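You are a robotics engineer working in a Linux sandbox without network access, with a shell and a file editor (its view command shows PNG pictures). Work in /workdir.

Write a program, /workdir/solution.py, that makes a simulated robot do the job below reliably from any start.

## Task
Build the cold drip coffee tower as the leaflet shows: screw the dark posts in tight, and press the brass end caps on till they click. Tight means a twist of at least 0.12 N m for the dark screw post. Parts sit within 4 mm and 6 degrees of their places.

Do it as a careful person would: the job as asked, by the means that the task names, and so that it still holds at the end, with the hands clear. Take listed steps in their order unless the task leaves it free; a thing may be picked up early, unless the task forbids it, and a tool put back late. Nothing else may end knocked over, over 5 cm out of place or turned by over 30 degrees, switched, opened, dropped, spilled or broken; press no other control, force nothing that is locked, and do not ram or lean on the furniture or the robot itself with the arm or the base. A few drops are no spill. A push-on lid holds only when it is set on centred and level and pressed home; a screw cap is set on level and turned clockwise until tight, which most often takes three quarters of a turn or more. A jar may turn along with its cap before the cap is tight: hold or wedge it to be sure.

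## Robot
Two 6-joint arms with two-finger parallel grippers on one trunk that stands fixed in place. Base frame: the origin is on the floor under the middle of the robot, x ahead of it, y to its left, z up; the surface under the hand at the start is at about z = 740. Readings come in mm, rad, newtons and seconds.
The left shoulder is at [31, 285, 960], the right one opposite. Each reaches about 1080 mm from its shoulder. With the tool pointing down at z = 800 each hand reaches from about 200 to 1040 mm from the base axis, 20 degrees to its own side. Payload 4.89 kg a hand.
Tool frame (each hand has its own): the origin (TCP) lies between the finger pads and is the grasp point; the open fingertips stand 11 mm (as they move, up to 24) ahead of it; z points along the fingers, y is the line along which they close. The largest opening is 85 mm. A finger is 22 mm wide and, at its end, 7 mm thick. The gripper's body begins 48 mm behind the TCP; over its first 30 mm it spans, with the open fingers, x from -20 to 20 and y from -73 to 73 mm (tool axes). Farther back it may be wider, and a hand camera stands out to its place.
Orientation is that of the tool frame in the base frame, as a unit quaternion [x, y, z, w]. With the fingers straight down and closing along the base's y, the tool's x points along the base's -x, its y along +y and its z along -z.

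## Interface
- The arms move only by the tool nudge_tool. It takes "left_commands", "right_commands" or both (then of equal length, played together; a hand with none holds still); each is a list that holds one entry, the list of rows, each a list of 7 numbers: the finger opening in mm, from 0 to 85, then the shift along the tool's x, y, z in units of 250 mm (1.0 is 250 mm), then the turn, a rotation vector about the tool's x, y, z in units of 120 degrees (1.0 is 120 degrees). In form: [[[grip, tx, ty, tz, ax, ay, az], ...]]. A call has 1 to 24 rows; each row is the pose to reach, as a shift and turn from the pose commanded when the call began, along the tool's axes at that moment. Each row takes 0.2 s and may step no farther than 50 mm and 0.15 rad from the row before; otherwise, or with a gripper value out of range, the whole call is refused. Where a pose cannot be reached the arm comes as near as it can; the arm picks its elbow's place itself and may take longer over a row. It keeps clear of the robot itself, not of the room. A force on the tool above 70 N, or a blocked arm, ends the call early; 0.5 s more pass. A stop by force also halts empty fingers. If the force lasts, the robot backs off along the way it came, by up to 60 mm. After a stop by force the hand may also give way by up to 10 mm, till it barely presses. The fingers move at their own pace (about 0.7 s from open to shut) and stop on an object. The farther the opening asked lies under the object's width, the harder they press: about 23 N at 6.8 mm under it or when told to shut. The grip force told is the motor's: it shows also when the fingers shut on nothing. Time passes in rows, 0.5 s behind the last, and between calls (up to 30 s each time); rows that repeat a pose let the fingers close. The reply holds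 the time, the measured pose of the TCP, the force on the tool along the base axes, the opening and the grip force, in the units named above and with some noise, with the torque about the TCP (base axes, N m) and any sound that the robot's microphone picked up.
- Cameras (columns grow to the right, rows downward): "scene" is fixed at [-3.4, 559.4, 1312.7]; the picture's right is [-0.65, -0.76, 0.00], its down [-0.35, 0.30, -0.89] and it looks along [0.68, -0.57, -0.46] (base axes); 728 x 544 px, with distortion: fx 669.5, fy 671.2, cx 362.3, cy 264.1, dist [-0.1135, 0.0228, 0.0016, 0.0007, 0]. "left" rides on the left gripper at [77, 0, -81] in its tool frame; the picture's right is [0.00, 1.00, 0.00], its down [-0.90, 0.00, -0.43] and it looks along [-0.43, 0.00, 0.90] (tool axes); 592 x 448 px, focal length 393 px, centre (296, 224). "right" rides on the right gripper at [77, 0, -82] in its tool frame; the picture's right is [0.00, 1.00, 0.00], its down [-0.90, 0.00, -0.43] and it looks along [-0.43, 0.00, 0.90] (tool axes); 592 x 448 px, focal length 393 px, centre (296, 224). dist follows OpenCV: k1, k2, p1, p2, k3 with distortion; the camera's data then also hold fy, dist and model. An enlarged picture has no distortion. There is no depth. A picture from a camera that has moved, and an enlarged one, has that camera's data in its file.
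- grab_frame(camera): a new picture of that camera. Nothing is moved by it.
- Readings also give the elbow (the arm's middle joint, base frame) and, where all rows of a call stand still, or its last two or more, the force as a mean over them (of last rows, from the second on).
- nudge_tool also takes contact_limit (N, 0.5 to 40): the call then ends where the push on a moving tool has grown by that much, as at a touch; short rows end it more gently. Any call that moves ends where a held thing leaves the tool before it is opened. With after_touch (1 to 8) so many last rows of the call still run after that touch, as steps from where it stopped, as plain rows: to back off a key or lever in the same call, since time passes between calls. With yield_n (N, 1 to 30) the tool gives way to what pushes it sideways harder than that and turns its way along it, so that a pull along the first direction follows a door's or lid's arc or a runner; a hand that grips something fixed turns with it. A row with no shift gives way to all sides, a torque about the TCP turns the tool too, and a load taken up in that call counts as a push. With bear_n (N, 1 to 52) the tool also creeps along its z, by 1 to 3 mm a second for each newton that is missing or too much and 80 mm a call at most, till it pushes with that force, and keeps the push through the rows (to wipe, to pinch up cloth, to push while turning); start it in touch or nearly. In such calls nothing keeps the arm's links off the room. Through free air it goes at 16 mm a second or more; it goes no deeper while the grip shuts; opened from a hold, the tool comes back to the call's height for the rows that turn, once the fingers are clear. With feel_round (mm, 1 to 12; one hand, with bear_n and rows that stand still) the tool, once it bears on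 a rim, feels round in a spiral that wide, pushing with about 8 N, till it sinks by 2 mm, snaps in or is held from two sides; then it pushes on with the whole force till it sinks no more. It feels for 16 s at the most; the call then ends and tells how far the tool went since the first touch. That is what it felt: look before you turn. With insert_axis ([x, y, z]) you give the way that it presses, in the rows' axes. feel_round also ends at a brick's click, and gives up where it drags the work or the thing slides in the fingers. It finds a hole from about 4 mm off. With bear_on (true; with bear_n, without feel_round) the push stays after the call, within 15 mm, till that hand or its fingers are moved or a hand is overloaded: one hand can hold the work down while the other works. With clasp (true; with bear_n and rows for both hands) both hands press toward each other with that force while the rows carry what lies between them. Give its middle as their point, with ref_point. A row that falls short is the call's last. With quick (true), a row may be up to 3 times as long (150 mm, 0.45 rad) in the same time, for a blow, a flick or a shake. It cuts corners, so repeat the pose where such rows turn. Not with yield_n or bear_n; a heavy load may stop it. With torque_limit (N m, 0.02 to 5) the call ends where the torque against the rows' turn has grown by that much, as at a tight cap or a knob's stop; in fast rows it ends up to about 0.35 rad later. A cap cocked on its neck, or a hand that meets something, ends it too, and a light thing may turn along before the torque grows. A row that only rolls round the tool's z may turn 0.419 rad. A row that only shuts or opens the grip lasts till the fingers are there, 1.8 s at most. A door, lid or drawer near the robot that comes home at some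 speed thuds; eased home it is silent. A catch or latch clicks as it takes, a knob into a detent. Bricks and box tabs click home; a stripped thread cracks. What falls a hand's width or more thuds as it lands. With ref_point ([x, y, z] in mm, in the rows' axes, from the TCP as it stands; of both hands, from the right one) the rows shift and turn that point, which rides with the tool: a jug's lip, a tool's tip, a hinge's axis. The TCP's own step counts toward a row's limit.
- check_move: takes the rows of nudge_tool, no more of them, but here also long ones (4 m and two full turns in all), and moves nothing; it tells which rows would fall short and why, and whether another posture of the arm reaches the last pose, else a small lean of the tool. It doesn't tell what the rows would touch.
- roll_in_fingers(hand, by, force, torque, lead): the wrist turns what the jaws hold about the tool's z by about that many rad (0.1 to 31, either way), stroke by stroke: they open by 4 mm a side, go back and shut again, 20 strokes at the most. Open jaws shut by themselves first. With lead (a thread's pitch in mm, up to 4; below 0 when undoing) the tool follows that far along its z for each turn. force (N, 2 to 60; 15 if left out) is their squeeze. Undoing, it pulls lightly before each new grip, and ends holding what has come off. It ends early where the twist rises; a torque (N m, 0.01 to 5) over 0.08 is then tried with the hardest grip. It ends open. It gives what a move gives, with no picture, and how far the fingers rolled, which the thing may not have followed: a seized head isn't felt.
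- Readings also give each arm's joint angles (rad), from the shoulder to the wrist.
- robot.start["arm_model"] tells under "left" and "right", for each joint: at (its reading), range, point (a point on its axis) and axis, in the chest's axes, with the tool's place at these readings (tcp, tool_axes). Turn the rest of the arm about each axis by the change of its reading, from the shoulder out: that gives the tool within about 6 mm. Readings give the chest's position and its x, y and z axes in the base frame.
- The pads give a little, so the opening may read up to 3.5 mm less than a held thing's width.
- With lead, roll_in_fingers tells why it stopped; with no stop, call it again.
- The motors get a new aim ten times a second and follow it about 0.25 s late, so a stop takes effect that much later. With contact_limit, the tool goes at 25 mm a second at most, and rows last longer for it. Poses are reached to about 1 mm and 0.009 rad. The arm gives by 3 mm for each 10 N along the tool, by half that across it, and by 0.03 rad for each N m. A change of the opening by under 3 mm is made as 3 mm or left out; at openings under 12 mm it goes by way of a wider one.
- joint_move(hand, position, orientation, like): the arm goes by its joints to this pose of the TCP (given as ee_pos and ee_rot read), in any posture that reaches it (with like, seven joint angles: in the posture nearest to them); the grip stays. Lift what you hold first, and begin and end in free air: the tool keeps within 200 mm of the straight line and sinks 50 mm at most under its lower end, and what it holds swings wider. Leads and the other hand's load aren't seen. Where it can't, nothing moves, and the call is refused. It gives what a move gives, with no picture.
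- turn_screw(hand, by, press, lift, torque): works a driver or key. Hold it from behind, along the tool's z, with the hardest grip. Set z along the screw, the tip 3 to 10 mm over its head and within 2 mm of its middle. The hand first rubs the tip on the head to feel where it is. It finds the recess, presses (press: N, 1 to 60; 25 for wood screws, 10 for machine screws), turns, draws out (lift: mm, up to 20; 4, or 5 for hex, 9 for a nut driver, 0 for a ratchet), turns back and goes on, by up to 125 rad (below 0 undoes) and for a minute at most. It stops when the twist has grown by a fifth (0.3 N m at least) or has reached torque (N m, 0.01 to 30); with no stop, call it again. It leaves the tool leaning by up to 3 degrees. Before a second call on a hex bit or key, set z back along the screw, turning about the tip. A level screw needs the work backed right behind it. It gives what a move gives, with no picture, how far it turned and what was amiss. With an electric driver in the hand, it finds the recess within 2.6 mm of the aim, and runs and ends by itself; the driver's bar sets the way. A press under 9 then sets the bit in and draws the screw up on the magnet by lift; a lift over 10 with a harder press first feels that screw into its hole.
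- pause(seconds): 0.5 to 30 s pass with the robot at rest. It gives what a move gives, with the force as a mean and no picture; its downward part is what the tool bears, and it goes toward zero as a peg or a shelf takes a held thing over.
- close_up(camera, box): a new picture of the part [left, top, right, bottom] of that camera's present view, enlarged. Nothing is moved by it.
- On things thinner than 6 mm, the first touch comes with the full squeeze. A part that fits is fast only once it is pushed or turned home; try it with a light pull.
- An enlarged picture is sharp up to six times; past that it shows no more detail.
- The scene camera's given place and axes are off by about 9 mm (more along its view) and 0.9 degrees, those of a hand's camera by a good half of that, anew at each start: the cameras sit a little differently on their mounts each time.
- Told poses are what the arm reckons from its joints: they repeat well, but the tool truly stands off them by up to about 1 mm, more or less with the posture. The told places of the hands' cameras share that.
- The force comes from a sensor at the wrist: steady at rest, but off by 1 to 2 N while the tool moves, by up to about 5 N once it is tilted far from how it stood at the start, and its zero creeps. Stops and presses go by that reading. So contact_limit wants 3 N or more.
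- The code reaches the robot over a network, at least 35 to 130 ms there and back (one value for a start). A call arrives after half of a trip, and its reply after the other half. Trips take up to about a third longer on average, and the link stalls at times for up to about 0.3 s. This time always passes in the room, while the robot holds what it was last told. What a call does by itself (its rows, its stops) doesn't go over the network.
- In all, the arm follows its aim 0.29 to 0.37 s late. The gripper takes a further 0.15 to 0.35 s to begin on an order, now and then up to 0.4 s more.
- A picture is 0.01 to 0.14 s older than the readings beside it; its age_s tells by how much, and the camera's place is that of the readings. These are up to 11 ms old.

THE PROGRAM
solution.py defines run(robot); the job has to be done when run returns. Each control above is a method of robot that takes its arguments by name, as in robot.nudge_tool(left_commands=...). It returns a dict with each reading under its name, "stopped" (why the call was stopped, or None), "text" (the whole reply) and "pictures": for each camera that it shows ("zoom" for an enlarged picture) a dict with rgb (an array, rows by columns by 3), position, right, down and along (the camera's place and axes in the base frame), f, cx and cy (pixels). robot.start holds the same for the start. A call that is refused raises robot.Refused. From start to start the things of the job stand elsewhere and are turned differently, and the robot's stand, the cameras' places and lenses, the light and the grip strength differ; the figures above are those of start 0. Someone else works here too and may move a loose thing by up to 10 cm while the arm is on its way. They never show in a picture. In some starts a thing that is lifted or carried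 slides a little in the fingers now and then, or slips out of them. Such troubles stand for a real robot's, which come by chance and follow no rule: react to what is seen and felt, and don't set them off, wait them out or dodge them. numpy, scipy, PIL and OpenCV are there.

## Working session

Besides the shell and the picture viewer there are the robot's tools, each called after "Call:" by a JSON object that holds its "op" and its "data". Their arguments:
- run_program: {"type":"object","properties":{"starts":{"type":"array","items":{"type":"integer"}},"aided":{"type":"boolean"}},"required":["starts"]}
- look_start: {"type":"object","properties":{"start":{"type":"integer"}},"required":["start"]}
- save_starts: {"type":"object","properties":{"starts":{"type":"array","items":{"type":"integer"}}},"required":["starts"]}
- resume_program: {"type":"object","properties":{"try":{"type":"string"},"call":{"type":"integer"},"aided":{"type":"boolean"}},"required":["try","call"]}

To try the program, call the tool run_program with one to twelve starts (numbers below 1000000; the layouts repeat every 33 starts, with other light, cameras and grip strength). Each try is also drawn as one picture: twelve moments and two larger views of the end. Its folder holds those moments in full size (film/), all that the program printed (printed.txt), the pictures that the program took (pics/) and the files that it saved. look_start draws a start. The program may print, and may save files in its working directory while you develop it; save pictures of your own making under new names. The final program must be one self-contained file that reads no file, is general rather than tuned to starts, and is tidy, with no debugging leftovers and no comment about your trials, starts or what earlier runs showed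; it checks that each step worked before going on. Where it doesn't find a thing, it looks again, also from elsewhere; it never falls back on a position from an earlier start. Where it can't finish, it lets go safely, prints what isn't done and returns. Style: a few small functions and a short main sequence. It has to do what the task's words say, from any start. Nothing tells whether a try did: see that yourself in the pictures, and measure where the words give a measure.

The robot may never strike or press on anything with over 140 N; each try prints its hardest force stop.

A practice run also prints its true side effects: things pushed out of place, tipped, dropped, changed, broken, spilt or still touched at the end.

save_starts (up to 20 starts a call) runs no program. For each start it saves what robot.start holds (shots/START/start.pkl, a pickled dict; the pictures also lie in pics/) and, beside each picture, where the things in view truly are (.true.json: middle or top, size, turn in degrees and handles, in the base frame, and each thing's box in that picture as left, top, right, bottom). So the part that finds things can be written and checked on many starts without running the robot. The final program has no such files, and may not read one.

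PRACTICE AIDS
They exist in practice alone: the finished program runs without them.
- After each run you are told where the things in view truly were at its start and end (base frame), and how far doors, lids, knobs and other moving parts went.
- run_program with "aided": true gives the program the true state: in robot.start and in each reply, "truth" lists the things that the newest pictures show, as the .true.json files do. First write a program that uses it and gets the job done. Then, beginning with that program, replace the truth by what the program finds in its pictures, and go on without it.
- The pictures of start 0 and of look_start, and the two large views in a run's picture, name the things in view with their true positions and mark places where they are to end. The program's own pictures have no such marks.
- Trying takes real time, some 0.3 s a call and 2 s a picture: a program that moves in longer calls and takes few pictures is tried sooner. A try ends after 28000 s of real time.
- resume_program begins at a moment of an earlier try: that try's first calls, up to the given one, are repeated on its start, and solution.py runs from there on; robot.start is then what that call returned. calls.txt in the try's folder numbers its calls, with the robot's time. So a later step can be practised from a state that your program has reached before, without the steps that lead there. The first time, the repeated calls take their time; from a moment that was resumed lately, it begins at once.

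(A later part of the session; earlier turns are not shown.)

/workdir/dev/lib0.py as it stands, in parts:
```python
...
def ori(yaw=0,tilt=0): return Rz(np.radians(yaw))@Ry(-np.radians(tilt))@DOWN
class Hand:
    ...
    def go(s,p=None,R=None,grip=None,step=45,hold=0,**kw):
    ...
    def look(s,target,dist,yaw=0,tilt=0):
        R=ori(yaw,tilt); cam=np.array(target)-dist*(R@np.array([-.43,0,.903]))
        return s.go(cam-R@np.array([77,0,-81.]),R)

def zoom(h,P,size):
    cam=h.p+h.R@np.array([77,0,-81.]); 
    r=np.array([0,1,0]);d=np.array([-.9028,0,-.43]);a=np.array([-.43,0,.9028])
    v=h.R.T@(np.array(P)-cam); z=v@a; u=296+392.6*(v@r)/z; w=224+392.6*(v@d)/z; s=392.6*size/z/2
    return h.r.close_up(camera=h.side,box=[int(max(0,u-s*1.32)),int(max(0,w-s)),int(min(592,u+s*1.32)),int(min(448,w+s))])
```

View /tmp/a.png

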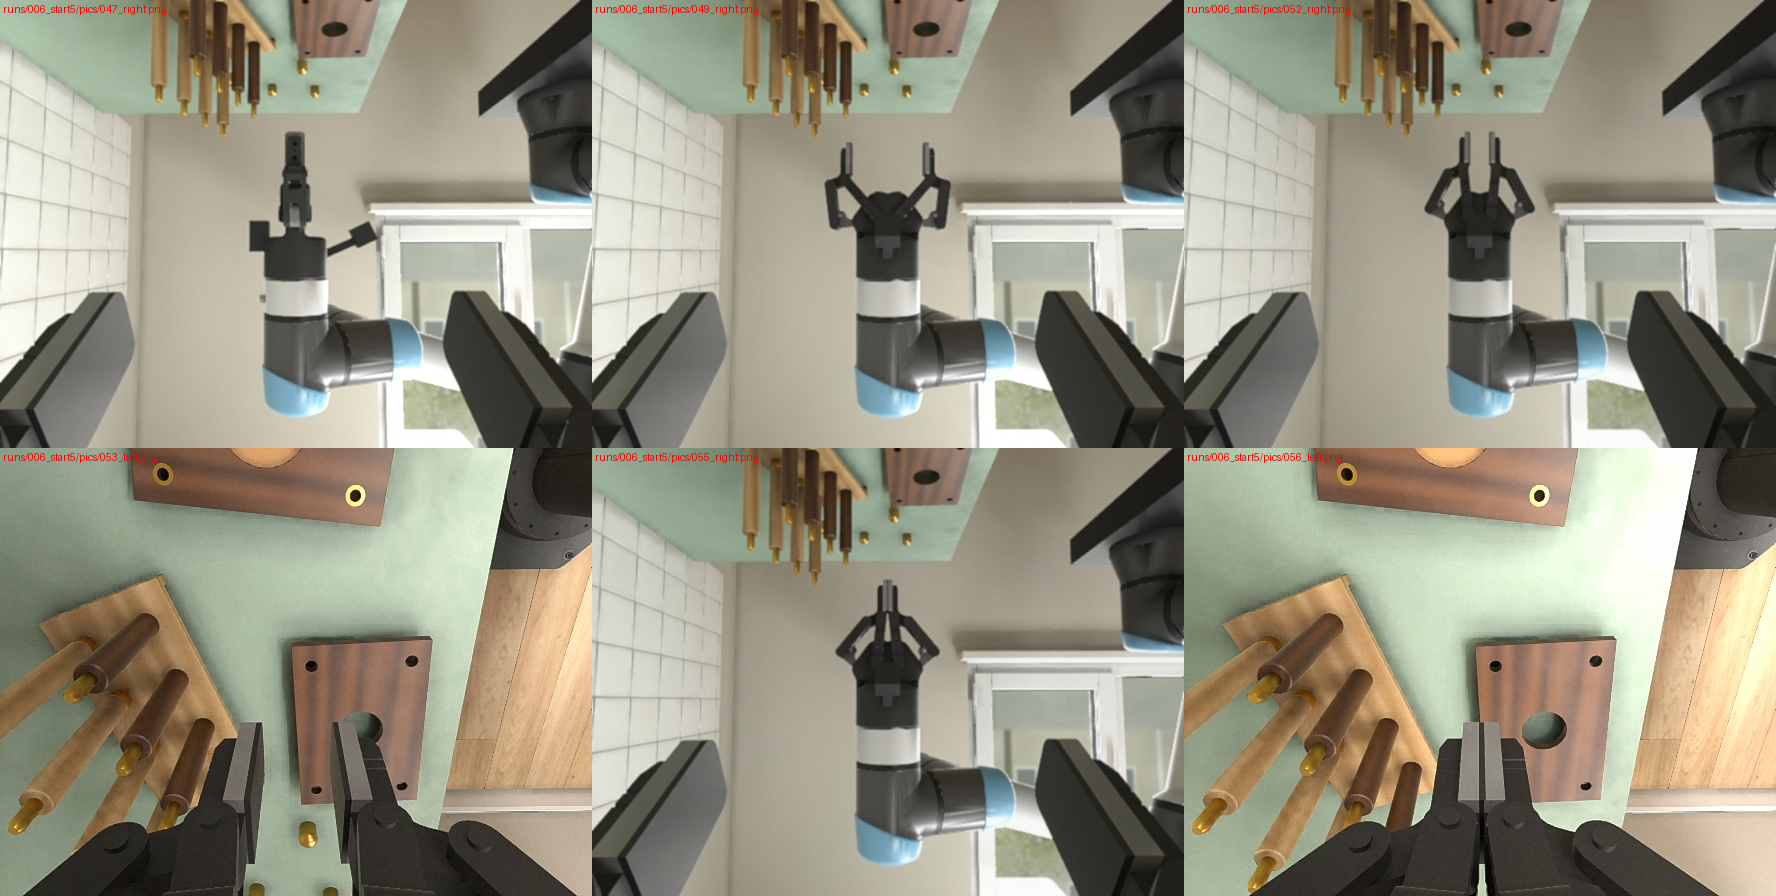

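```bash
cd /workdir; cat > dev/p1_geometry.py <<'E'
"""Builds the cold drip coffee tower of the leaflet with two arms and their hand cameras.

Lengths are in mm and angles in rad. A pose is a 4 x 4 matrix in the robot's base frame.
A part's own frame has its origin under the middle of the part and z up along its axis.
"""
import cv2
import numpy as np
from scipy import ndimage
from scipy.spatial.transform import Rotation

DEG = np.pi / 180
UP = np.array([0.0, 0.0, 1.0])
TABLE = 740.0


# ---------------------------------------------------------------- poses

def pose(shift=(0, 0, 0), turn=(0, 0, 0)):
    """The pose with that origin and that rotation vector."""
    T = np.eye(4)
    T[:3, :3] = cv2.Rodrigues(np.array(turn, float))[0]
    T[:3, 3] = shift
    return T


def upright(x, y, z, yaw=0.0):
    return pose((x, y, z), (0, 0, yaw))


def inv(T):
    return np.linalg.inv(T)


def apply(T, points):
    return np.asarray(points, float) @ T[:3, :3].T + T[:3, 3]


def moved(T, shift):
    """The pose T shifted along the base axes."""
    return pose(shift) @ T


def turn_of(T):
    return Rotation.from_matrix(T[:3, :3]).as_rotvec()


def yaw_of(T):
    return np.arctan2(T[1, 0], T[0, 0])


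def tilt_of(T):
    return np.arccos(np.clip(T[2, 2], -1, 1))


def norm(v):
    return np.linalg.norm(v, axis=-1)


def unit(v):
    return v / np.maximum(norm(v), 1e-9)[..., None]


def wrap(angle, period=2 * np.pi):
    return (angle + period / 2) % period - period / 2


def between(A, B, parts):
    """Poses at the given fractions of the straight way from A to B."""
    parts = np.asarray(parts, float)[:, None]
    T = np.tile(A, (len(parts), 1, 1))
    T[:, :3, :3] = A[:3, :3] @ Rotation.from_rotvec(parts * turn_of(inv(A) @ B)).as_matrix()
    T[:, :3, 3] += parts * (B[:3, 3] - A[:3, 3])
    return T

E
cat > dev/util.py <<'E'
import json,glob,os,sys,pickle
import numpy as np, cv2
from PIL import Image
def loadpic(f):
    d=json.load(open(f[:-4]+'.json')); d={k:(np.array(v) if isinstance(v,list) else v) for k,v in d.items()}
    d['rgb']=np.array(Image.open(f).convert('RGB')); return d
def sheet(ims,out,cols=3,w=None):
    w=w or ims[0].shape[1]; h=int(ims[0].shape[0]*w/ims[0].shape[1])
    M=np.zeros((h*((len(ims)+cols-1)//cols),w*cols,3),np.uint8)
    for i,im in enumerate(ims): M[(i//cols)*h:(i//cols+1)*h,(i%cols)*w:(i%cols+1)*w]=cv2.resize(im,(w,h),interpolation=cv2.INTER_AREA)
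    Image.fromarray(M).save(out)
def dots(im,uv,col=(255,0,0),r=1):
    for u in uv:
        if np.all(np.abs(u)<5000): cv2.circle(im,(int(u[0]*16),int(u[1]*16)),int(r*16),col,-1,cv2.LINE_AA,4)
E
cat > dev/m1.py <<'E'
exec(open('dev/p1_geometry.py').read()); exec(open('dev/util.py').read())
from scipy.optimize import least_squares
class View:
    def __init__(s,pic):
        s.rgb=pic['rgb']; s.told=np.eye(4); s.told[:3,:3]=Rotation.from_matrix(np.c_[pic['right'],pic['down'],pic['along']]).as_matrix(); s.told[:3,3]=pic['position']
        s.f=pic['f']; s.c=np.array([pic['cx'],pic['cy']])-0.5; s.img=cv2.GaussianBlur(s.rgb.astype(np.float32),(0,0),1.0)
    def pix(s,P): return s.c+s.f*P[...,:2]/P[...,2:]
def circle(x,y,z,r,n):
    a=np.arange(n)*2*np.pi/n; return np.c_[x+r*np.cos(a),y+r*np.sin(a),z+0*a],np.c_[-np.sin(a),np.cos(a),0*a]
def rect(a,b,z,n=16):
    t=np.linspace(-.92,.92,n);o=np.ones(n);P=[];T=[]
    for s in(-1,1): P+=[np.c_[t*a,s*b*o,z*o],np.c_[s*a*o,t*b,z*o]];T+=[np.c_[o,0*o,0*o],np.c_[0*o,o,0*o]]
    return np.vstack(P),np.vstack(T)
def model(d,L,W):
    parts=[rect(L/2,W/2,0),circle(0,0,0,d[2],32)]+[circle(i*d[0],j*d[1],0,r,16) for i in(-1,1) for j in(-1,1) for r in d[3:]]
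    return np.vstack([p[0] for p in parts]),np.vstack([p[1] for p in parts])
def edges(v,P,T,w):
    uv=v.pix(P); t=unit(v.pix(P+.1*T)-uv); n=np.c_[-t[:,1],t[:,0]]
    k=np.arange(-w-1,w+1.1,.5); q=(uv[:,None]+k[None,:,None]*n[:,None]).astype(np.float32)
    s=cv2.remap(v.img,q[...,0],q[...,1],cv2.INTER_LINEAR,borderMode=cv2.BORDER_REPLICATE)
    g=norm(s[:,2:]-s[:,:-2]); k=k[1:-1]
    pk=(g[:,1:-1]>=g[:,2:])&(g[:,1:-1]>=g[:,:-2]); i=1+np.argmax(pk*np.sqrt(g[:,1:-1])*np.exp(-.5*(k[1:-1]/w)**2*2),1); r=np.arange(len(i))
    a,b,c=g[r,i-1],g[r,i],g[r,i+1]; o=k[i]+.5*np.clip((a-c)/(2*(a-2*b+c)-1e-6),-.5,.5)
    ok=(b>4)&(uv[:,0]>3)&(uv[:,0]<588)&(uv[:,1]>3)&(uv[:,1]<444)
    return uv+o[:,None]*n,n,ok
F=sorted(glob.glob('runs/006_start5/pics/*zoom.png')); V=[View(loadpic(f)) for f in F]
ims=[]
for vs,p0 in((V[:8],(515,-223,764,-93*DEG)),(V[8:],(538,238,764,-87*DEG))):
    x=np.r_[np.zeros(6),p0,620,-24,760,-6*DEG, 75,45,22.5,6.2, 75,45,33.5,8,4.5, 0]
    def geo(x,k):
        P,T=model(x[14:18],184,124) if k<5 else model(x[18:23],190,130)
        M=inv(vs[k].told@pose(x[:3],x[3:6]))@upright(*(x[6:10] if k<5 else x[10:14]))
        return apply(M,P)*[1+x[23],1+x[23],1],T@M[:3,:3].T
    for it,w in enumerate((24,20,16,12,10,8,5,3,3,2)):
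        E=[edges(v,*geo(x,k),w) for k,v in enumerate(vs)]
        free=np.arange(14 if it<5 else 23)
        def res(y):
            z=x.copy(); z[free]=y
            return np.concatenate([((v.pix(geo(z,k)[0])-E[k][0])*E[k][1]).sum(1)[E[k][2]] for k,v in enumerate(vs)])
        s=least_squares(res,x[free],loss='cauchy',f_scale=w/4,x_scale='jac'); x[free]=s.x
    print(x[:3].round(2),(x[3:6]/DEG).round(2),x[6:9].round(2),(x[9]/DEG).round(2),x[10:13].round(2),(x[13]/DEG).round(2),x[14:].round(3),'med',np.median(abs(s.fun)))
    for k,v in enumerate(vs):
        r=((v.pix(geo(x,k)[0])-E[k][0])*E[k][1]).sum(1)[E[k][2]]; print(round(np.median(abs(r)),2),end=' ')
        im=v.rgb.copy(); dots(im,v.pix(geo(x,k)[0]),(0,255,255)); ims.append(im)
    print()
sheet([ims[i] for i in(0,1,5,8,12,14)],'/tmp/a.png',3)
E
python3 dev/m1.py
```

```text
[ 2.26  2.72 11.15] [-0.37 -0.07  0.3 ] [ 514.35 -222.44  764.13] -92.79 [619.25 -23.89 760.33] -6.36 [72.179 45.119 21.87   5.479 72.165 45.143 33.269  7.536  4.061  0.   ] med 0.27711907282967185
0.18 0.26 0.31 0.31 0.28 0.48 0.18 0.31 
[ 2.   -1.33 -3.65] [-0.12 -0.43  0.9 ] [536.   237.69 763.15] -88.06 [618.55 -24.34 759.24] -6.93 [72.134 45.098 21.937  5.61  72.143 45.133 33.333  7.473  4.267  0.   ] med 0.20520687688207367
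0.27 0.27 0.22 0.26 0.26 0.18 0.13 0.19 
```

View /tmp/a.png

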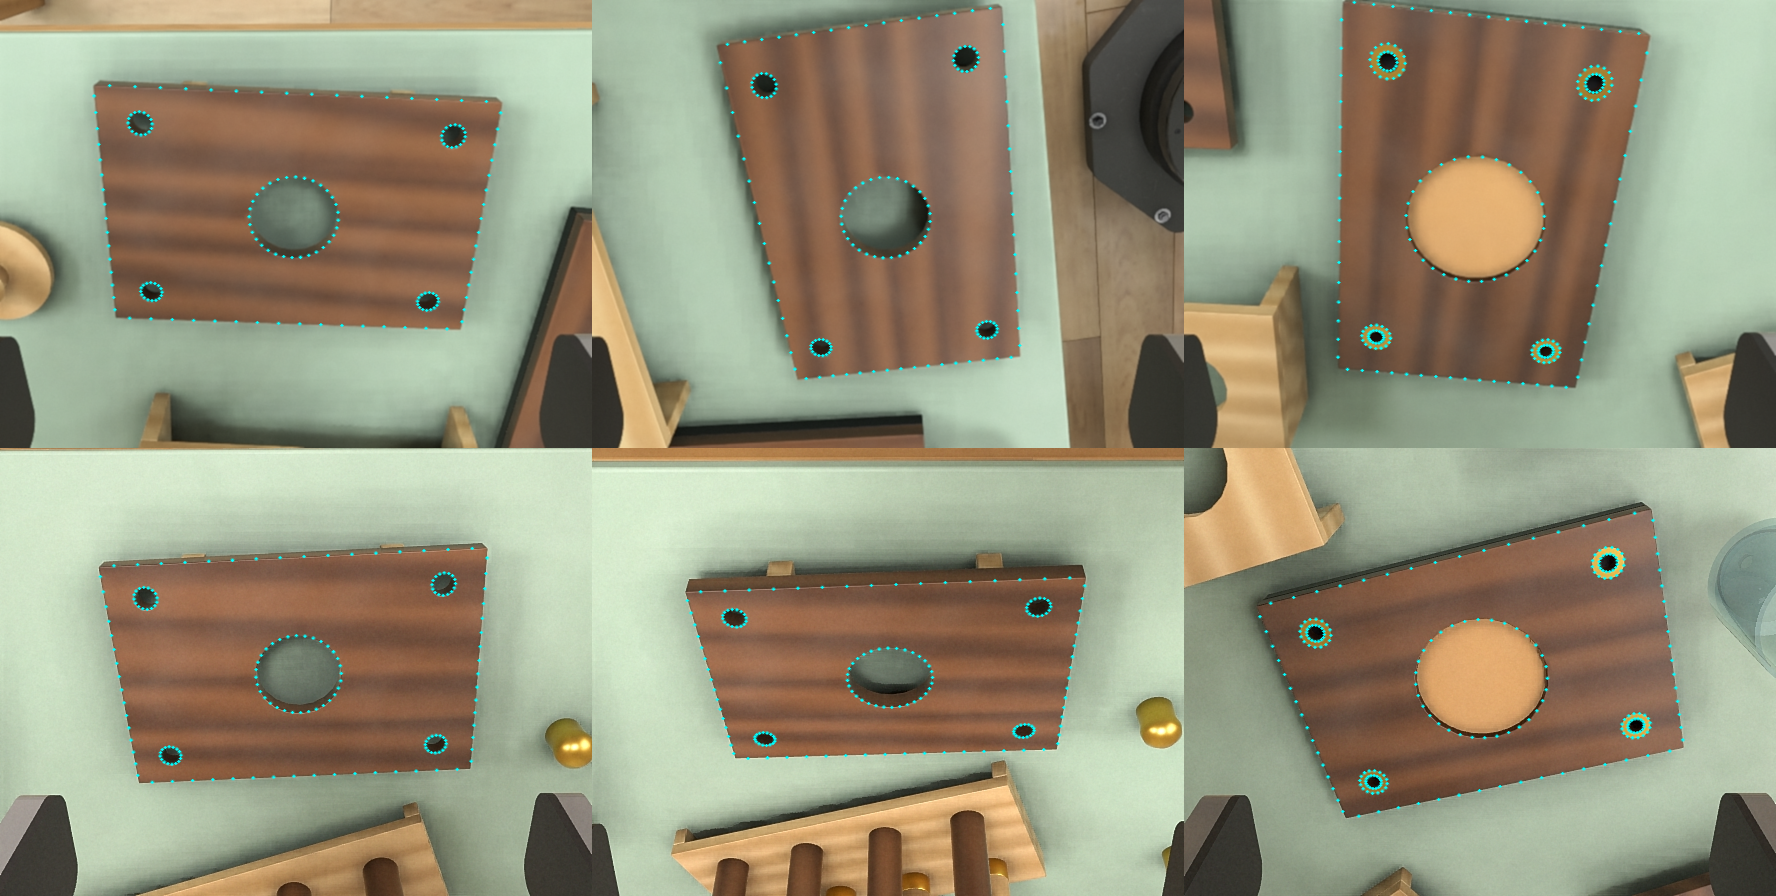

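```bash
cd /workdir; cat > solution.py <<'E'
exec(open('/workdir/dev/lib0.py').read())
def run(robot):
    L,R=Hand(robot,'left'),Hand(robot,'right')
    T=robot.start['truth']
    pl=sorted([t['centre'] for t in T if t['name']=='tower plate'],key=lambda c:c[1])
    L.go([480,400,1130],ori()); R.go([480,-500,1130],ori())
    def at(h,x,y,z,yaw,tilt):
        Q=ori(yaw,tilt); h.go(np.array([x,y,z])-Q@[77,0,-81.],Q,hold=1); robot.grab_frame(camera=h.side)
    for h,sgn,ys in ((R,-1,(-560,-330,-100)),(L,1,(360,110))):
        for y in ys: at(h,500,y,1220,0,-6)
        for y in ys[::-1]: at(h,720,y,1200,0,-4)
        P=np.array(pl[0 if h is R else 1])
        for yaw,tilt,d,off in [(90,-10,400,(0,40)),(-90,-10,400,(40,0)),(0,-25,330,(0,0)),(-sgn*30,15,440,(0,0))]:
            h.look(P+[*off,0],d,yaw,tilt); zoom(h,P,230)
        h.go([480,500*sgn,1130],ori())
E
```

```text
(no output)
```

Call:
{"op": "run_program", "data": {"starts": [100,101,102,103,104,105,106,107,108,109,110,111], "aided": true}}

```text
start 100: the program ran to its end; ended at 58 s after 40 calls; force stops 0; side effects: none; picture: runs/007_start100/film.png
truly, at the start (base frame, mm): drip tower base middle [625.0, -178.0, 750.0], turned 178.0 degrees; pale long post middle [913.0, 61.0, 838.0], turned -113.0 degrees; pale long post middle [891.0, 10.0, 838.0], turned -113.0 degrees; pale long post middle [870.0, -42.0, 838.0], turned -113.0 degrees; pale long post middle [848.0, -94.0, 838.0], turned -113.0 degrees; tower plate middle [619.0, 50.0, 759.0], turned -73.0 degrees; tower plate middle [574.0, -384.0, 759.0], turned -90.0 degrees; coffee carafe middle [816.0, -649.0, 778.0], turned 81.0 degrees; glass funnel middle [799.0, -180.0, 783.0], turned -1.0 degrees; coffee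 basket middle [631.0, -638.0, 775.0], turned 176.0 degrees; drip screen middle [698.0, -345.0, 751.0], turned 76.0 degrees; water globe middle [803.0, -397.0, 811.0], turned -84.0 degrees; globe lid middle [756.0, -550.0, 757.0], turned 180.0 degrees; dark screw post middle [858.0, 85.0, 821.0], turned -113.0 degrees; brass end cap middle [656.0, 194.0, 752.0], turned -73.0 degrees; dark screw post middle [836.0, 33.0, 821.0], turned -113.0 degrees
truly, at the end (base frame, mm): drip tower base middle [625.0, -178.0, 750.0], turned 178.0 degrees; pale long post middle [913.0, 61.0, 838.0], turned -113.0 degrees; pale long post middle [891.0, 10.0, 838.0], turned -113.0 degrees; pale long post middle [870.0, -42.0, 838.0], turned -113.0 degrees; pale long post middle [848.0, -94.0, 838.0], turned -113.0 degrees; tower plate middle [619.0, 50.0, 759.0], turned -73.0 degrees; tower plate middle [574.0, -384.0, 759.0], turned -90.0 degrees; coffee carafe middle [816.0, -649.0, 778.0], turned 81.0 degrees; glass funnel middle [799.0, -180.0, 783.0], turned -1.0 degrees; coffee basket middle [631.0, -638.0, 775.0], turned 176.0 degrees; drip screen middle [698.0, -345.0, 751.0], turned 76.0 degrees; water globe middle [803.0, -397.0, 811.0], turned -84.0 degrees; globe lid middle [756.0, -550.0, 757.0], turned 180.0 degrees; dark screw post middle [858.0, 85.0, 821.0], turned -113.0 degrees; brass end cap middle [656.0, 194.0, 752.0], turned -73.0 degrees; dark screw post middle [836.0, 33.0, 821.0], turned -113.0 degrees
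left go 6 rows 0.9s t 1.9 err [-0.8  0.2 -0.2] [-0.23 -0.23  0.  ] F [0.4, -0.2, 0.3] w 85.2 0.1 None
right go 5 rows 0.6s t 3.6 err [ 0.   0.3 -0.2] [ 0.11 -0.23 -0.11] F [0.3, -0.1, 0.3] w 85.2 0.1 None
right go 4 rows 0.6s t 5.1 err [-0.7 -0.1 -0.6] [-0.11 -0.04  0.01] F [0.0, -0.4, 0.2] w 85.2 0.1 None
right go 7 rows 0.8s t 7.3 err [-0.4  0.4 -0.3] [-0.23 -0.04 -0.1 ] F [0.5, 0.0, 0.2] w 85.2 0.0 None
right go 7 rows 0.9s t 9.5 err [-0.4  1.   0.1] [-0.23 -0.04 -0.1 ] F [0.4, -0.3, 0.5] w 85.2 0.0 None
right go 6 rows 0.8s t 12.3 err [ 0.1  0.  -0.5] [-0.11  0.13  0.  ] F [0.0, -0.3, 0.0] w 85.2 0.0 None
right go 7 rows 0.9s t 15.4 err [ 0.  -0.  -0.8] [-0.11  0.13  0.  ] F [0.2, 0.0, 0.0] w 85.2 0.0 None
right go 7 rows 0.6s t 17.6 err [ 0.1 -0.3 -0. ] [0.   0.13 0.  ] F [-0.2, 0.1, 0.5] w 85.2 0.0 None
right go 12 rows 0.9s t 20.8 err [-0.2  0.7 -0.2] [-0.06  0.01  0.08] F [0.2, 0.1, -0.8] w 85.2 0.1 None
right go 23 rows 1.6s t 26.2 err [ 0.3  0.4 -0.2] [ 0.06  0.02 -0.24] F [-0.3, -0.2, 0.9] w 85.2 0.0 None
right go 12 rows 1.0s t 29.4 err [ 0.2  0.4 -0.4] [ 0.22 -0.04 -0.05] F [0.5, -0.6, 0.7] w 85.2 0.1 None
right go 7 rows 0.7s t 31.7 err [-0.1  0.5 -0. ] [ 0.09 -0.2  -0.08] F [-0.3, 0.1, 0.3] w 85.2 0.1 None
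right go 5 rows 0.7s t 33.7 err [ 0.2  0.9 -0.8] [-0.11 -0.11  0.11] F [0.4, 0.2, -0.2] w 85.2 0.1 None
left go 4 rows 0.6s t 35.2 err [-0.4 -0.4 -0.7] [ 0.11  0.07 -0.01] F [-0.3, -0.1, -0.2] w 85.2 0.1 None
left go 7 rows 0.7s t 37.4 err [-0.4 -1.  -0.3] [ 0.11  0.07 -0.01] F [0.1, -0.1, -0.1] w 85.2 0.0 None
left go 6 rows 0.7s t 39.4 err [ 0.2  0.2 -0.2] [0.   0.01 0.  ] F [-0.1, 0.0, -0.5] w 85.2 0.1 None
left go 7 rows 0.7s t 41.8 err [-0.4  0.   0.5] [0.   0.01 0.  ] F [0.2, -0.6, -0.3] w 85.2 0.1 None
left go 12 rows 1.4s t 45.0 err [-0.2 -0.1  0.6] [ 0.02 -0.07  0.09] F [0.6, 0.1, -0.2] w 85.2 0.1 None
left go 23 rows 1.7s t 50.4 err [-0.4  0.6  0.1] [-0.1   0.01 -0.08] F [0.5, -0.3, -0.2] w 85.2 0.1 None
left go 12 rows 1.0s t 53.6 err [-0.3 -0.2  0.5] [ 0.14 -0.04  0.09] F [-0.2, -1.3, 0.2] w 85.2 0.1 None
left go 7 rows 0.9s t 55.8 err [-0.3  0.3 -0.2] [ 0.02 -0.23  0.1 ] F [1.3, 0.8, -0.4] w 85.2 0.1 None
left go 9 rows 0.8s t 58.4 err [-0.4 -0.2 -0.2] [-0.34 -0.11 -0.11] F [0.3, -0.1, 0.3] w 85.2 0.0 None

start 101: the program ran to its end; ended at 58 s after 40 calls; force stops 0; side effects: none; picture: runs/007_start101/film.png
truly, at the start (base frame, mm): drip tower base middle [767.0, -46.0, 750.0], turned -109.0 degrees; pale long post middle [806.0, 283.0, 838.0], turned -89.0 degrees; pale long post middle [807.0, 227.0, 838.0], turned -89.0 degrees; pale long post middle [808.0, 171.0, 838.0], turned -89.0 degrees; pale long post middle [808.0, 115.0, 838.0], turned -89.0 degrees; tower plate middle [581.0, 163.0, 759.0], turned -87.0 degrees; tower plate middle [577.0, -286.0, 759.0], turned -79.0 degrees; coffee carafe middle [888.0, -341.0, 778.0], turned -113.0 degrees; glass funnel middle [800.0, -533.0, 783.0], turned 65.0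 degrees; coffee basket middle [545.0, -589.0, 775.0], turned -108.0 degrees; drip screen middle [617.0, -5.0, 751.0], turned -4.0 degrees; water globe middle [690.0, -527.0, 803.0], turned 137.0 degrees; globe lid middle [572.0, -467.0, 757.0], turned 176.0 degrees; dark screw post middle [746.0, 283.0, 821.0], turned -89.0 degrees; brass end cap middle [542.0, 321.0, 752.0], turned -69.0 degrees; dark screw post middle [747.0, 227.0, 821.0], turned -89.0 degrees
truly, at the end (base frame, mm): drip tower base middle [767.0, -46.0, 750.0], turned -109.0 degrees; pale long post middle [806.0, 283.0, 838.0], turned -89.0 degrees; pale long post middle [807.0, 227.0, 838.0], turned -89.0 degrees; pale long post middle [808.0, 171.0, 838.0], turned -89.0 degrees; pale long post middle [808.0, 115.0, 838.0], turned -89.0 degrees; tower plate middle [581.0, 163.0, 759.0], turned -87.0 degrees; tower plate middle [577.0, -286.0, 759.0], turned -79.0 degrees; coffee carafe middle [888.0, -341.0, 778.0], turned -113.0 degrees; glass funnel middle [800.0, -533.0, 783.0], turned 65.0 degrees; coffee basket middle [545.0, -589.0, 775.0], turned -108.0 degrees; drip screen middle [617.0, -5.0, 751.0], turned -4.0 degrees; water globe middle [690.0, -527.0, 803.0], turned 137.0 degrees; globe lid middle [572.0, -467.0, 757.0], turned 176.0 degrees; dark screw post middle [746.0, 283.0, 821.0], turned -89.0 degrees; brass end cap middle [542.0, 321.0, 752.0], turned -69.0 degrees; dark screw post middle [747.0, 227.0, 821.0], turned -89.0 degrees
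left go 6 rows 0.6s t 1.9 err [-0.3 -0.2  0. ] [-0.23 -0.23  0.11] F [-0.1, -0.2, -0.1] w 85.1 0.0 None
right go 7 rows 0.7s t 4.0 err [-0.4 -0.3 -0.5] [ 0.23 -0.23  0.  ] F [0.1, 0.2, 0.0] w 85.1 0.1 None
right go 4 rows 0.5s t 5.6 err [-0.4  0.3 -0.1] [ 0.23  0.07 -0.01] F [0.3, -0.1, -0.1] w 85.1 0.1 None
right go 7 rows 0.7s t 7.8 err [-0.2  0.4  0. ] [ 0.11 -0.04 -0.01] F [0.0, -0.4, 0.6] w 85.1 0.1 None
right go 7 rows 0.7s t 10.1 err [-0.4  0.6 -0.1] [-0.11 -0.04  0.01] F [-0.2, -0.1, 0.4] w 85.1 0.0 None
right go 6 rows 0.6s t 12.3 err [-0.5  0.1  1.3] [ 0.  -0.1  0. ] F [-0.3, 0.0, 0.9] w 85.1 0.0 None
right go 7 rows 0.8s t 14.5 err [-0.5 -0.1 -0.1] [0.   0.01 0.  ] F [-0.1, -0.2, 0.0] w 85.1 0.0 None
right go 7 rows 0.8s t 16.9 err [-0.9 -0.3 -0. ] [0.   0.01 0.  ] F [-0.1, -0.1, 0.2] w 85.1 0.1 None
right go 12 rows 0.9s t 20.2 err [-0.2  0.1  0.5] [-0.07  0.    0.  ] F [-0.5, -0.2, 0.1] w 85.1 0.1 None
right go 23 rows 1.8s t 25.7 err [0.  0.5 0.1] [-0.1   0.17 -0.07] F [0.3, -0.6, 0.4] w 85.1 0.0 None
right go 12 rows 1.1s t 28.9 err [-0.5 -0.5 -0.2] [-0.02 -0.04 -0.11] F [0.2, 0.1, 1.1] w 85.1 0.1 None
right go 7 rows 0.7s t 31.2 err [-0.3  0.  -0. ] [ 0.08 -0.22  0.06] F [-0.1, -0.5, 0.0] w 85.1 0.0 None
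right go 5 rows 0.6s t 33.1 err [-0.1  0.4  0. ] [-0.11  0.23 -0.  ] F [0.0, 0.0, 0.1] w 85.1 0.0 None
left go 4 rows 0.5s t 34.6 err [-0.  -0.3 -0.3] [ 0.23 -0.16  0.1 ] F [0.3, -0.1, 0.1] w 85.1 0.0 None
left go 7 rows 0.6s t 36.9 err [0.1 0.2 0. ] [ 0.24 -0.16  0.22] F [0.1, -0.2, 0.1] w 85.1 0.1 None
left go 6 rows 0.7s t 38.9 err [ 0.1  0.6 -0.3] [0.12 0.01 0.11] F [0.0, -0.1, -0.2] w 85.1 0.1 None
left go 7 rows 0.7s t 41.4 err [-0.5  0.2  0.3] [0.12 0.01 0.11] F [0.2, -0.6, 0.2] w 85.1 0.0 None
left go 12 rows 1.0s t 44.6 err [-0.4 -0.1 -0.5] [-0.06 -0.13  0.42] F [0.4, -1.0, -0.5] w 85.1 0.0 None
left go 23 rows 1.8s t 50.1 err [ 0.1 -0.  -0.3] [-0.1   0.15  0.09] F [0.2, -0.7, -0.3] w 85.1 0.1 None
left go 12 rows 1.1s t 53.4 err [0.3 0.1 0.2] [ 0.11  0.07 -0.02] F [-0.6, -0.9, 0.4] w 85.1 0.1 None
left go 7 rows 0.8s t 55.6 err [-0.1  0.2 -0.2] [-0.29 -0.02  0.16] F [0.0, -0.6, -0.3] w 85.1 0.1 None
left go 6 rows 0.7s t 57.7 err [-0.6  0.2  0.3] [-0.11 -0.    0.11] F [-0.3, -0.9, 0.0] w 85.1 0.0 None

start 102: the program ran to its end; ended at 56 s after 40 calls; force stops 0; side effects: none; picture: runs/007_start102/film.png
truly, at the start (base frame, mm): drip tower base middle [829.0, -83.0, 750.0], turned -164.0 degrees; pale long post middle [893.0, 277.0, 838.0], turned -81.0 degrees; pale long post middle [901.0, 222.0, 838.0], turned -81.0 degrees; pale long post middle [910.0, 167.0, 838.0], turned -81.0 degrees; pale long post middle [919.0, 111.0, 838.0], turned -81.0 degrees; tower plate middle [638.0, 57.0, 759.0], turned -88.0 degrees; tower plate middle [647.0, -342.0, 759.0], turned -113.0 degrees; coffee carafe middle [835.0, -576.0, 778.0], turned 154.0 degrees; glass funnel middle [943.0, 12.0, 783.0], turned -169.0 degrees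; coffee basket middle [829.0, -479.0, 775.0], turned 80.0 degrees; drip screen middle [715.0, -558.0, 751.0], turned -63.0 degrees; water globe middle [846.0, -368.0, 811.0], turned -119.0 degrees; globe lid middle [621.0, -509.0, 757.0], turned -69.0 degrees; dark screw post middle [833.0, 268.0, 821.0], turned -81.0 degrees; brass end cap middle [571.0, 268.0, 752.0], turned -100.0 degrees; dark screw post middle [842.0, 213.0, 821.0], turned -81.0 degrees
truly, at the end (base frame, mm): drip tower base middle [829.0, -83.0, 750.0], turned -164.0 degrees; pale long post middle [893.0, 277.0, 838.0], turned -81.0 degrees; pale long post middle [901.0, 222.0, 838.0], turned -81.0 degrees; pale long post middle [910.0, 167.0, 838.0], turned -81.0 degrees; pale long post middle [919.0, 111.0, 838.0], turned -81.0 degrees; tower plate middle [638.0, 57.0, 759.0], turned -88.0 degrees; tower plate middle [647.0, -342.0, 759.0], turned -113.0 degrees; coffee carafe middle [835.0, -576.0, 778.0], turned 154.0 degrees; glass funnel middle [943.0, 12.0, 783.0], turned -169.0 degrees; coffee basket middle [829.0, -479.0, 775.0], turned 80.0 degrees; drip screen middle [715.0, -558.0, 751.0], turned -63.0 degrees; water globe middle [846.0, -368.0, 811.0], turned -119.0 degrees; globe lid middle [621.0, -509.0, 757.0], turned -69.0 degrees; dark screw post middle [833.0, 268.0, 821.0], turned -81.0 degrees; brass end cap middle [571.0, 268.0, 752.0], turned -100.0 degrees; dark screw post middle [842.0, 213.0, 821.0], turned -81.0 degrees
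left go 6 rows 0.6s t 1.9 err [-0.4  0.3  0.2] [-0.23 -0.23  0.  ] F [-0.4, 0.7, -0.3] w 85.2 0.1 None
right go 7 rows 0.6s t 4.0 err [-0.2  0.7  0. ] [ 0.23 -0.23  0.  ] F [0.2, 0.5, -0.5] w 85.2 0.0 None
right go 4 rows 0.5s t 5.5 err [ 0.3  0.1 -0.7] [ 0.   -0.04  0.  ] F [-0.6, 0.0, -0.5] w 85.2 0.0 None
right go 7 rows 0.6s t 7.6 err [0.1 0.  0.2] [-0.11 -0.16  0.01] F [0.0, 0.3, 0.3] w 85.2 0.0 None
right go 7 rows 0.6s t 9.7 err [-0.4 -0.2  0.4] [-0.11 -0.16  0.01] F [0.2, -0.4, 0.2] w 85.2 0.2 None
right go 6 rows 0.6s t 11.7 err [ 0.5 -0.3 -0.4] [0.12 0.13 0.11] F [0.1, 0.1, 0.1] w 85.2 0.0 None
right go 7 rows 0.6s t 13.8 err [ 0.1 -0.3 -0.1] [0.12 0.13 0.11] F [-0.1, 1.0, 0.2] w 85.2 0.0 None
right go 7 rows 0.7s t 15.9 err [0.1 0.2 0.3] [0.23 0.13 0.11] F [-0.4, 1.1, -0.1] w 85.2 0.0 None
right go 12 rows 0.9s t 19.1 err [-0.3  0.3 -0. ] [-0.06 -0.02 -0.24] F [0.7, -0.4, 0.1] w 85.2 0.0 None
right go 23 rows 2.3s t 24.4 err [ 0.   0.1 -0.1] [-0.02  0.25 -0.06] F [-0.5, -0.2, -0.3] w 85.2 0.1 None
right go 12 rows 1.2s t 27.5 err [ 0.6 -0.4 -0.2] [0.02 0.07 0.11] F [-0.4, 0.0, 0.0] w 85.2 0.1 None
right go 7 rows 2.2s t 29.7 err [ 0.1  0.2 -0.3] [-0.03 -0.25  0.04] F [0.5, 1.1, 0.0] w 85.2 0.0 None
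right go 5 rows 0.6s t 31.6 err [ 0.  -0.   0.1] [-0.11  0.11 -0.23] F [0.0, 0.8, -0.4] w 85.2 0.2 None
left go 4 rows 0.5s t 33.1 err [-0.1 -0.3 -0.5] [0.   0.07 0.  ] F [-0.2, 0.4, -0.1] w 85.2 0.1 None
left go 7 rows 1.2s t 35.2 err [-0.2 -0.2  0. ] [0.   0.07 0.  ] F [0.1, 0.4, -0.6] w 85.2 0.0 None
left go 6 rows 1.5s t 37.1 err [-0.2  0.1 -0.6] [-0.    0.24 -0.11] F [-0.3, 0.6, -0.5] w 85.2 0.1 None
left go 7 rows 0.9s t 39.3 err [-0.3  0.8  0.1] [-0.    0.24 -0.11] F [-0.1, 0.5, -0.3] w 85.2 0.1 None
left go 12 rows 1.1s t 42.4 err [-0.4 -0.2  0.2] [ 0.18 -0.06  0.25] F [-0.2, 0.4, 0.0] w 85.2 0.0 None
left go 23 rows 2.3s t 47.7 err [0.  0.3 0.1] [ 0.3  -0.07 -0.09] F [-0.7, 0.0, -0.5] w 85.2 0.1 None
left go 12 rows 1.3s t 50.8 err [-0.7 -0.1 -0.2] [-0.11 -0.04  0.02] F [0.4, 0.4, -0.7] w 85.2 0.1 None
left go 7 rows 0.8s t 53.0 err [-0.6 -0.  -0.1] [ 0.09 -0.03 -0.05] F [-0.1, 0.3, 0.3] w 85.2 0.0 None
left go 9 rows 0.8s t 55.7 err [-0.5  0.1 -0.2] [-0.11  0.11  0.  ] F [-0.4, 0.0, -0.5] w 85.2 0.1 None

start 103: the program ran to its end; ended at 55 s after 40 calls; force stops 0; side effects: none; picture: runs/007_start103/film.png
truly, at the start (base frame, mm): drip tower base middle [569.0, -48.0, 750.0], turned 116.0 degrees; pale long post middle [817.0, 188.0, 838.0], turned -91.0 degrees; pale long post middle [815.0, 132.0, 838.0], turned -91.0 degrees; pale long post middle [814.0, 76.0, 838.0], turned -91.0 degrees; pale long post middle [812.0, 20.0, 838.0], turned -91.0 degrees; tower plate middle [522.0, 182.0, 759.0], turned -92.0 degrees; tower plate middle [540.0, -270.0, 759.0], turned -90.0 degrees; coffee carafe middle [650.0, -509.0, 778.0], turned -135.0 degrees; glass funnel middle [816.0, -182.0, 783.0], turned 14.0 degrees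; coffee basket middle [641.0, -222.0, 775.0], turned 179.0 degrees; drip screen middle [517.0, -400.0, 751.0], turned 12.0 degrees; water globe middle [836.0, -344.0, 803.0], turned 164.0 degrees; globe lid middle [542.0, -489.0, 757.0], turned 146.0 degrees; dark screw post middle [757.0, 189.0, 821.0], turned -91.0 degrees; brass end cap middle [624.0, 200.0, 752.0], turned -126.0 degrees; dark screw post middle [755.0, 133.0, 821.0], turned -91.0 degrees
truly, at the end (base frame, mm): drip tower base middle [569.0, -48.0, 750.0], turned 116.0 degrees; pale long post middle [817.0, 188.0, 838.0], turned -91.0 degrees; pale long post middle [815.0, 132.0, 838.0], turned -91.0 degrees; pale long post middle [814.0, 76.0, 838.0], turned -91.0 degrees; pale long post middle [812.0, 20.0, 838.0], turned -91.0 degrees; tower plate middle [522.0, 182.0, 759.0], turned -92.0 degrees; tower plate middle [540.0, -270.0, 759.0], turned -90.0 degrees; coffee carafe middle [650.0, -509.0, 778.0], turned -135.0 degrees; glass funnel middle [816.0, -182.0, 783.0], turned 14.0 degrees; coffee basket middle [641.0, -222.0, 775.0], turned 179.0 degrees; drip screen middle [517.0, -400.0, 751.0], turned 12.0 degrees; water globe middle [836.0, -344.0, 803.0], turned 164.0 degrees; globe lid middle [542.0, -489.0, 757.0], turned 146.0 degrees; dark screw post middle [757.0, 189.0, 821.0], turned -91.0 degrees; brass end cap middle [624.0, 200.0, 752.0], turned -126.0 degrees; dark screw post middle [755.0, 133.0, 821.0], turned -91.0 degrees
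left go 6 rows 0.6s t 1.9 err [-0.2  0.2  0.1] [-0.23 -0.11  0.  ] F [0.7, 0.1, -0.8] w 85.3 0.1 None
right go 6 rows 0.6s t 3.8 err [-0.   0.2  0. ] [ 0.23 -0.23 -0.11] F [0.0, -0.1, 0.3] w 85.3 0.1 None
right go 4 rows 0.5s t 5.2 err [ 0.1  0.5 -0.3] [-0.01 -0.16 -0.11] F [0.2, 0.2, 1.0] w 85.3 0.0 None
right go 7 rows 0.8s t 7.4 err [-0.1 -0.1 -0.1] [-0.12 -0.16 -0.11] F [0.9, -0.6, 0.4] w 85.3 0.0 None
right go 7 rows 0.7s t 9.5 err [-0.4  0.4 -0.2] [-0.12 -0.16 -0.11] F [-0.1, -0.3, 0.5] w 85.3 0.0 None
right go 6 rows 0.6s t 11.4 err [-0.3  0.  -0.4] [-0.12  0.36 -0.11] F [-0.3, 0.3, 0.4] w 85.3 0.1 None
right go 7 rows 0.7s t 13.7 err [-0.2  0.2 -0.2] [ 0.23  0.01 -0.01] F [0.6, -0.1, -0.1] w 85.3 0.1 None
right go 7 rows 0.7s t 16.0 err [ 0.   0.3 -0.2] [ 0.23  0.01 -0.01] F [0.5, 0.4, 0.1] w 85.3 0.1 None
right go 12 rows 0.9s t 19.1 err [-0.3 -0.2 -0.4] [-0.14  0.1   0.24] F [1.0, 0.3, -0.2] w 85.3 0.0 None
right go 23 rows 1.9s t 24.5 err [ 0.   0.4 -0.1] [ 0.06  0.17 -0.07] F [-0.2, 0.6, 0.0] w 85.3 0.1 None
right go 12 rows 1.0s t 27.6 err [-0.2  0.7 -0.2] [0.14 0.07 0.09] F [0.9, 0.8, 0.6] w 85.3 0.0 None
right go 7 rows 0.7s t 29.7 err [-0.2  0.1 -0.2] [-0.08 -0.14  0.16] F [0.7, 0.7, 0.4] w 85.3 0.0 None
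right go 5 rows 0.5s t 31.4 err [-0.3  0.4  0.3] [0.11 0.11 0.11] F [0.0, 1.1, 0.3] w 85.3 0.2 None
left go 4 rows 0.5s t 32.9 err [ 0.9 -0.2 -0.5] [ 0.11 -0.04 -0.01] F [0.5, -0.6, -0.6] w 85.3 0.1 None
left go 7 rows 0.8s t 35.1 err [-0.  -0.1 -0.2] [ 0.11 -0.04 -0.01] F [-0.1, -0.4, -0.2] w 85.3 0.1 None
left go 6 rows 0.6s t 37.1 err [ 0.3  0.4 -1. ] [ 0.23  0.36 -0.12] F [-0.4, -0.7, 0.4] w 85.3 0.1 None
left go 7 rows 0.6s t 39.2 err [-0.2  0.6 -0.1] [-0.23  0.01 -0.11] F [0.2, -0.5, -1.2] w 85.3 0.1 None
left go 12 rows 1.0s t 42.4 err [-0.2  0.1  0.5] [ 0.1   0.15 -0.09] F [0.7, 0.0, -1.0] w 85.3 0.1 None
left go 23 rows 1.6s t 47.8 err [0.1 0.4 0.1] [-0.02  0.28 -0.38] F [-0.1, -0.6, -0.4] w 85.3 0.1 None
left go 12 rows 0.9s t 50.9 err [0.1 0.2 0.1] [ 0.14 -0.04  0.09] F [1.5, -0.4, -1.0] w 85.3 0.0 None
left go 7 rows 0.6s t 53.0 err [0.3 0.1 0.1] [-0.02  0.   -0.07] F [-0.6, -0.6, 0.1] w 85.3 0.0 None
left go 7 rows 0.6s t 55.1 err [-0.5  0.1  0.4] [-0.23  0.34  0.11] F [0.1, -1.8, -0.4] w 85.3 0.1 None

start 104: the program ran to its end; ended at 60 s after 40 calls; force stops 0; side effects: none; picture: runs/007_start104/film.png
truly, at the start (base frame, mm): drip tower base middle [620.0, -24.0, 750.0], turned -6.0 degrees; pale long post middle [728.0, 307.0, 838.0], turned -70.0 degrees; pale long post middle [747.0, 255.0, 838.0], turned -70.0 degrees; pale long post middle [766.0, 202.0, 838.0], turned -70.0 degrees; pale long post middle [785.0, 149.0, 838.0], turned -70.0 degrees; tower plate middle [538.0, 238.0, 759.0], turned -87.0 degrees; tower plate middle [515.0, -223.0, 759.0], turned -93.0 degrees; coffee carafe middle [718.0, -479.0, 778.0], turned -7.0 degrees; glass funnel middle [477.0, -32.0, 783.0], turned 59.0 degrees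; coffee basket middle [800.0, -307.0, 775.0], turned 52.0 degrees; drip screen middle [830.0, -187.0, 751.0], turned -44.0 degrees; water globe middle [690.0, -259.0, 811.0], turned -94.0 degrees; globe lid middle [551.0, -381.0, 757.0], turned -136.0 degrees; dark screw post middle [672.0, 287.0, 821.0], turned -70.0 degrees; brass end cap middle [588.0, 391.0, 752.0], turned -58.0 degrees; dark screw post middle [691.0, 234.0, 821.0], turned -70.0 degrees
truly, at the end (base frame, mm): drip tower base middle [620.0, -24.0, 750.0], turned -6.0 degrees; pale long post middle [728.0, 307.0, 838.0], turned -70.0 degrees; pale long post middle [747.0, 255.0, 838.0], turned -70.0 degrees; pale long post middle [766.0, 202.0, 838.0], turned -70.0 degrees; pale long post middle [785.0, 149.0, 838.0], turned -70.0 degrees; tower plate middle [538.0, 238.0, 759.0], turned -87.0 degrees; tower plate middle [515.0, -223.0, 759.0], turned -93.0 degrees; coffee carafe middle [718.0, -479.0, 778.0], turned -7.0 degrees; glass funnel middle [477.0, -32.0, 783.0], turned 59.0 degrees; coffee basket middle [800.0, -307.0, 775.0], turned 52.0 degrees; drip screen middle [830.0, -187.0, 751.0], turned -44.0 degrees; water globe middle [690.0, -259.0, 811.0], turned -94.0 degrees; globe lid middle [551.0, -381.0, 757.0], turned -136.0 degrees; dark screw post middle [672.0, 287.0, 821.0], turned -70.0 degrees; brass end cap middle [588.0, 391.0, 752.0], turned -58.0 degrees; dark screw post middle [691.0, 234.0, 821.0], turned -70.0 degrees
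left go 4 rows 0.7s t 1.6 err [-0.1 -0.4  0.1] [-0.11 -0.23 -0.  ] F [0.3, 0.0, -0.5] w 85.1 0.1 None
right go 9 rows 1.2s t 4.2 err [-0.8  0.3 -0.3] [ 0.23 -0.11  0.  ] F [0.4, 0.7, -0.2] w 85.1 0.0 None
right go 4 rows 0.6s t 5.8 err [-0.6 -0.3 -0.4] [-0.01 -0.04 -0.11] F [-1.1, 0.1, 0.5] w 85.1 0.0 None
right go 7 rows 0.8s t 8.2 err [-0.2 -0.5 -0.4] [-0.12 -0.04 -0.11] F [-0.2, -0.4, 0.7] w 85.1 0.1 None
right go 7 rows 0.9s t 10.7 err [-0.6  0.3  0.3] [-0.12 -0.04 -0.11] F [-0.5, 0.2, -0.1] w 85.1 0.0 None
right go 6 rows 0.7s t 12.8 err [-0.4 -0.4 -0. ] [-0.12 -0.1  -0.11] F [-1.4, 0.2, 0.3] w 85.1 0.1 None
right go 7 rows 0.7s t 15.2 err [-0.6 -0.2 -0.1] [-0.12 -0.22 -0.11] F [-0.1, 0.5, 0.5] w 85.1 0.1 None
right go 7 rows 0.6s t 17.5 err [-0.6 -0.8 -0. ] [-0.   -0.22 -0.11] F [-0.7, 0.8, 0.6] w 85.1 0.1 None
right go 12 rows 1.1s t 20.9 err [-0.3 -0.6  0.1] [-0.14 -0.1  -0.24] F [-0.5, 0.4, 0.0] w 85.1 0.0 None
right go 23 rows 1.6s t 26.4 err [ 0.2 -0.2 -0. ] [-0.26  0.01 -0.08] F [0.0, 0.7, 0.1] w 85.1 0.1 None
right go 12 rows 1.0s t 29.7 err [-0.4  0.3  0. ] [-0.11 -0.04  0.02] F [-1.8, -0.1, 2.4] w 85.1 0.0 None
right go 7 rows 0.7s t 32.3 err [-0.3  0.1 -0.7] [ 0.03  0.02 -0.07] F [1.6, 0.3, -0.4] w 85.1 0.2 None
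right go 6 rows 0.6s t 34.4 err [-0.2 -0.  -0.7] [0.11 0.11 0.11] F [-0.2, 0.5, -0.4] w 85.1 0.0 None
left go 4 rows 0.5s t 36.0 err [ 0.1 -0.2  0.1] [-0.11  0.07  0.01] F [-1.1, 0.0, -0.6] w 85.1 0.1 None
left go 7 rows 0.6s t 38.4 err [0.1 0.2 0. ] [-0.11  0.07  0.01] F [-0.4, 0.1, 0.1] w 85.1 0.0 None
left go 6 rows 0.6s t 40.5 err [-0.2  0.1 -0.2] [-0.12  0.24 -0.11] F [-0.9, -0.1, 0.1] w 85.1 0.1 None
left go 7 rows 0.7s t 43.0 err [-0.1  0.6 -0. ] [-0.11  0.24  0.  ] F [-0.7, -0.3, -0.9] w 85.1 0.0 None
left go 12 rows 1.0s t 46.3 err [-0.   0.1 -0. ] [0.1  0.01 0.08] F [-1.1, 0.3, 0.2] w 85.1 0.0 None
left go 23 rows 1.9s t 52.0 err [ 0.1  0.2 -0.3] [-0.1   0.15  0.09] F [-0.3, 0.4, -0.7] w 85.1 0.1 None
left go 12 rows 1.0s t 55.4 err [ 0.1  0.1 -0.3] [-0.02  0.07 -0.11] F [-1.5, -0.3, 0.9] w 85.1 0.0 None
left go 7 rows 0.6s t 57.7 err [ 0.2  0.2 -0.8] [ 0.05 -0.12  0.09] F [1.4, 0.0, -0.6] w 85.1 0.0 None
left go 5 rows 0.6s t 59.7 err [-0.6  0.2 -0.3] [-0.11 -0.11  0.11] F [-0.5, -0.6, -0.2] w 85.1 0.0 None

start 105: the program ran to its end; ended at 55 s after 40 calls; force stops 0; side effects: none; picture: runs/007_start105/film.png
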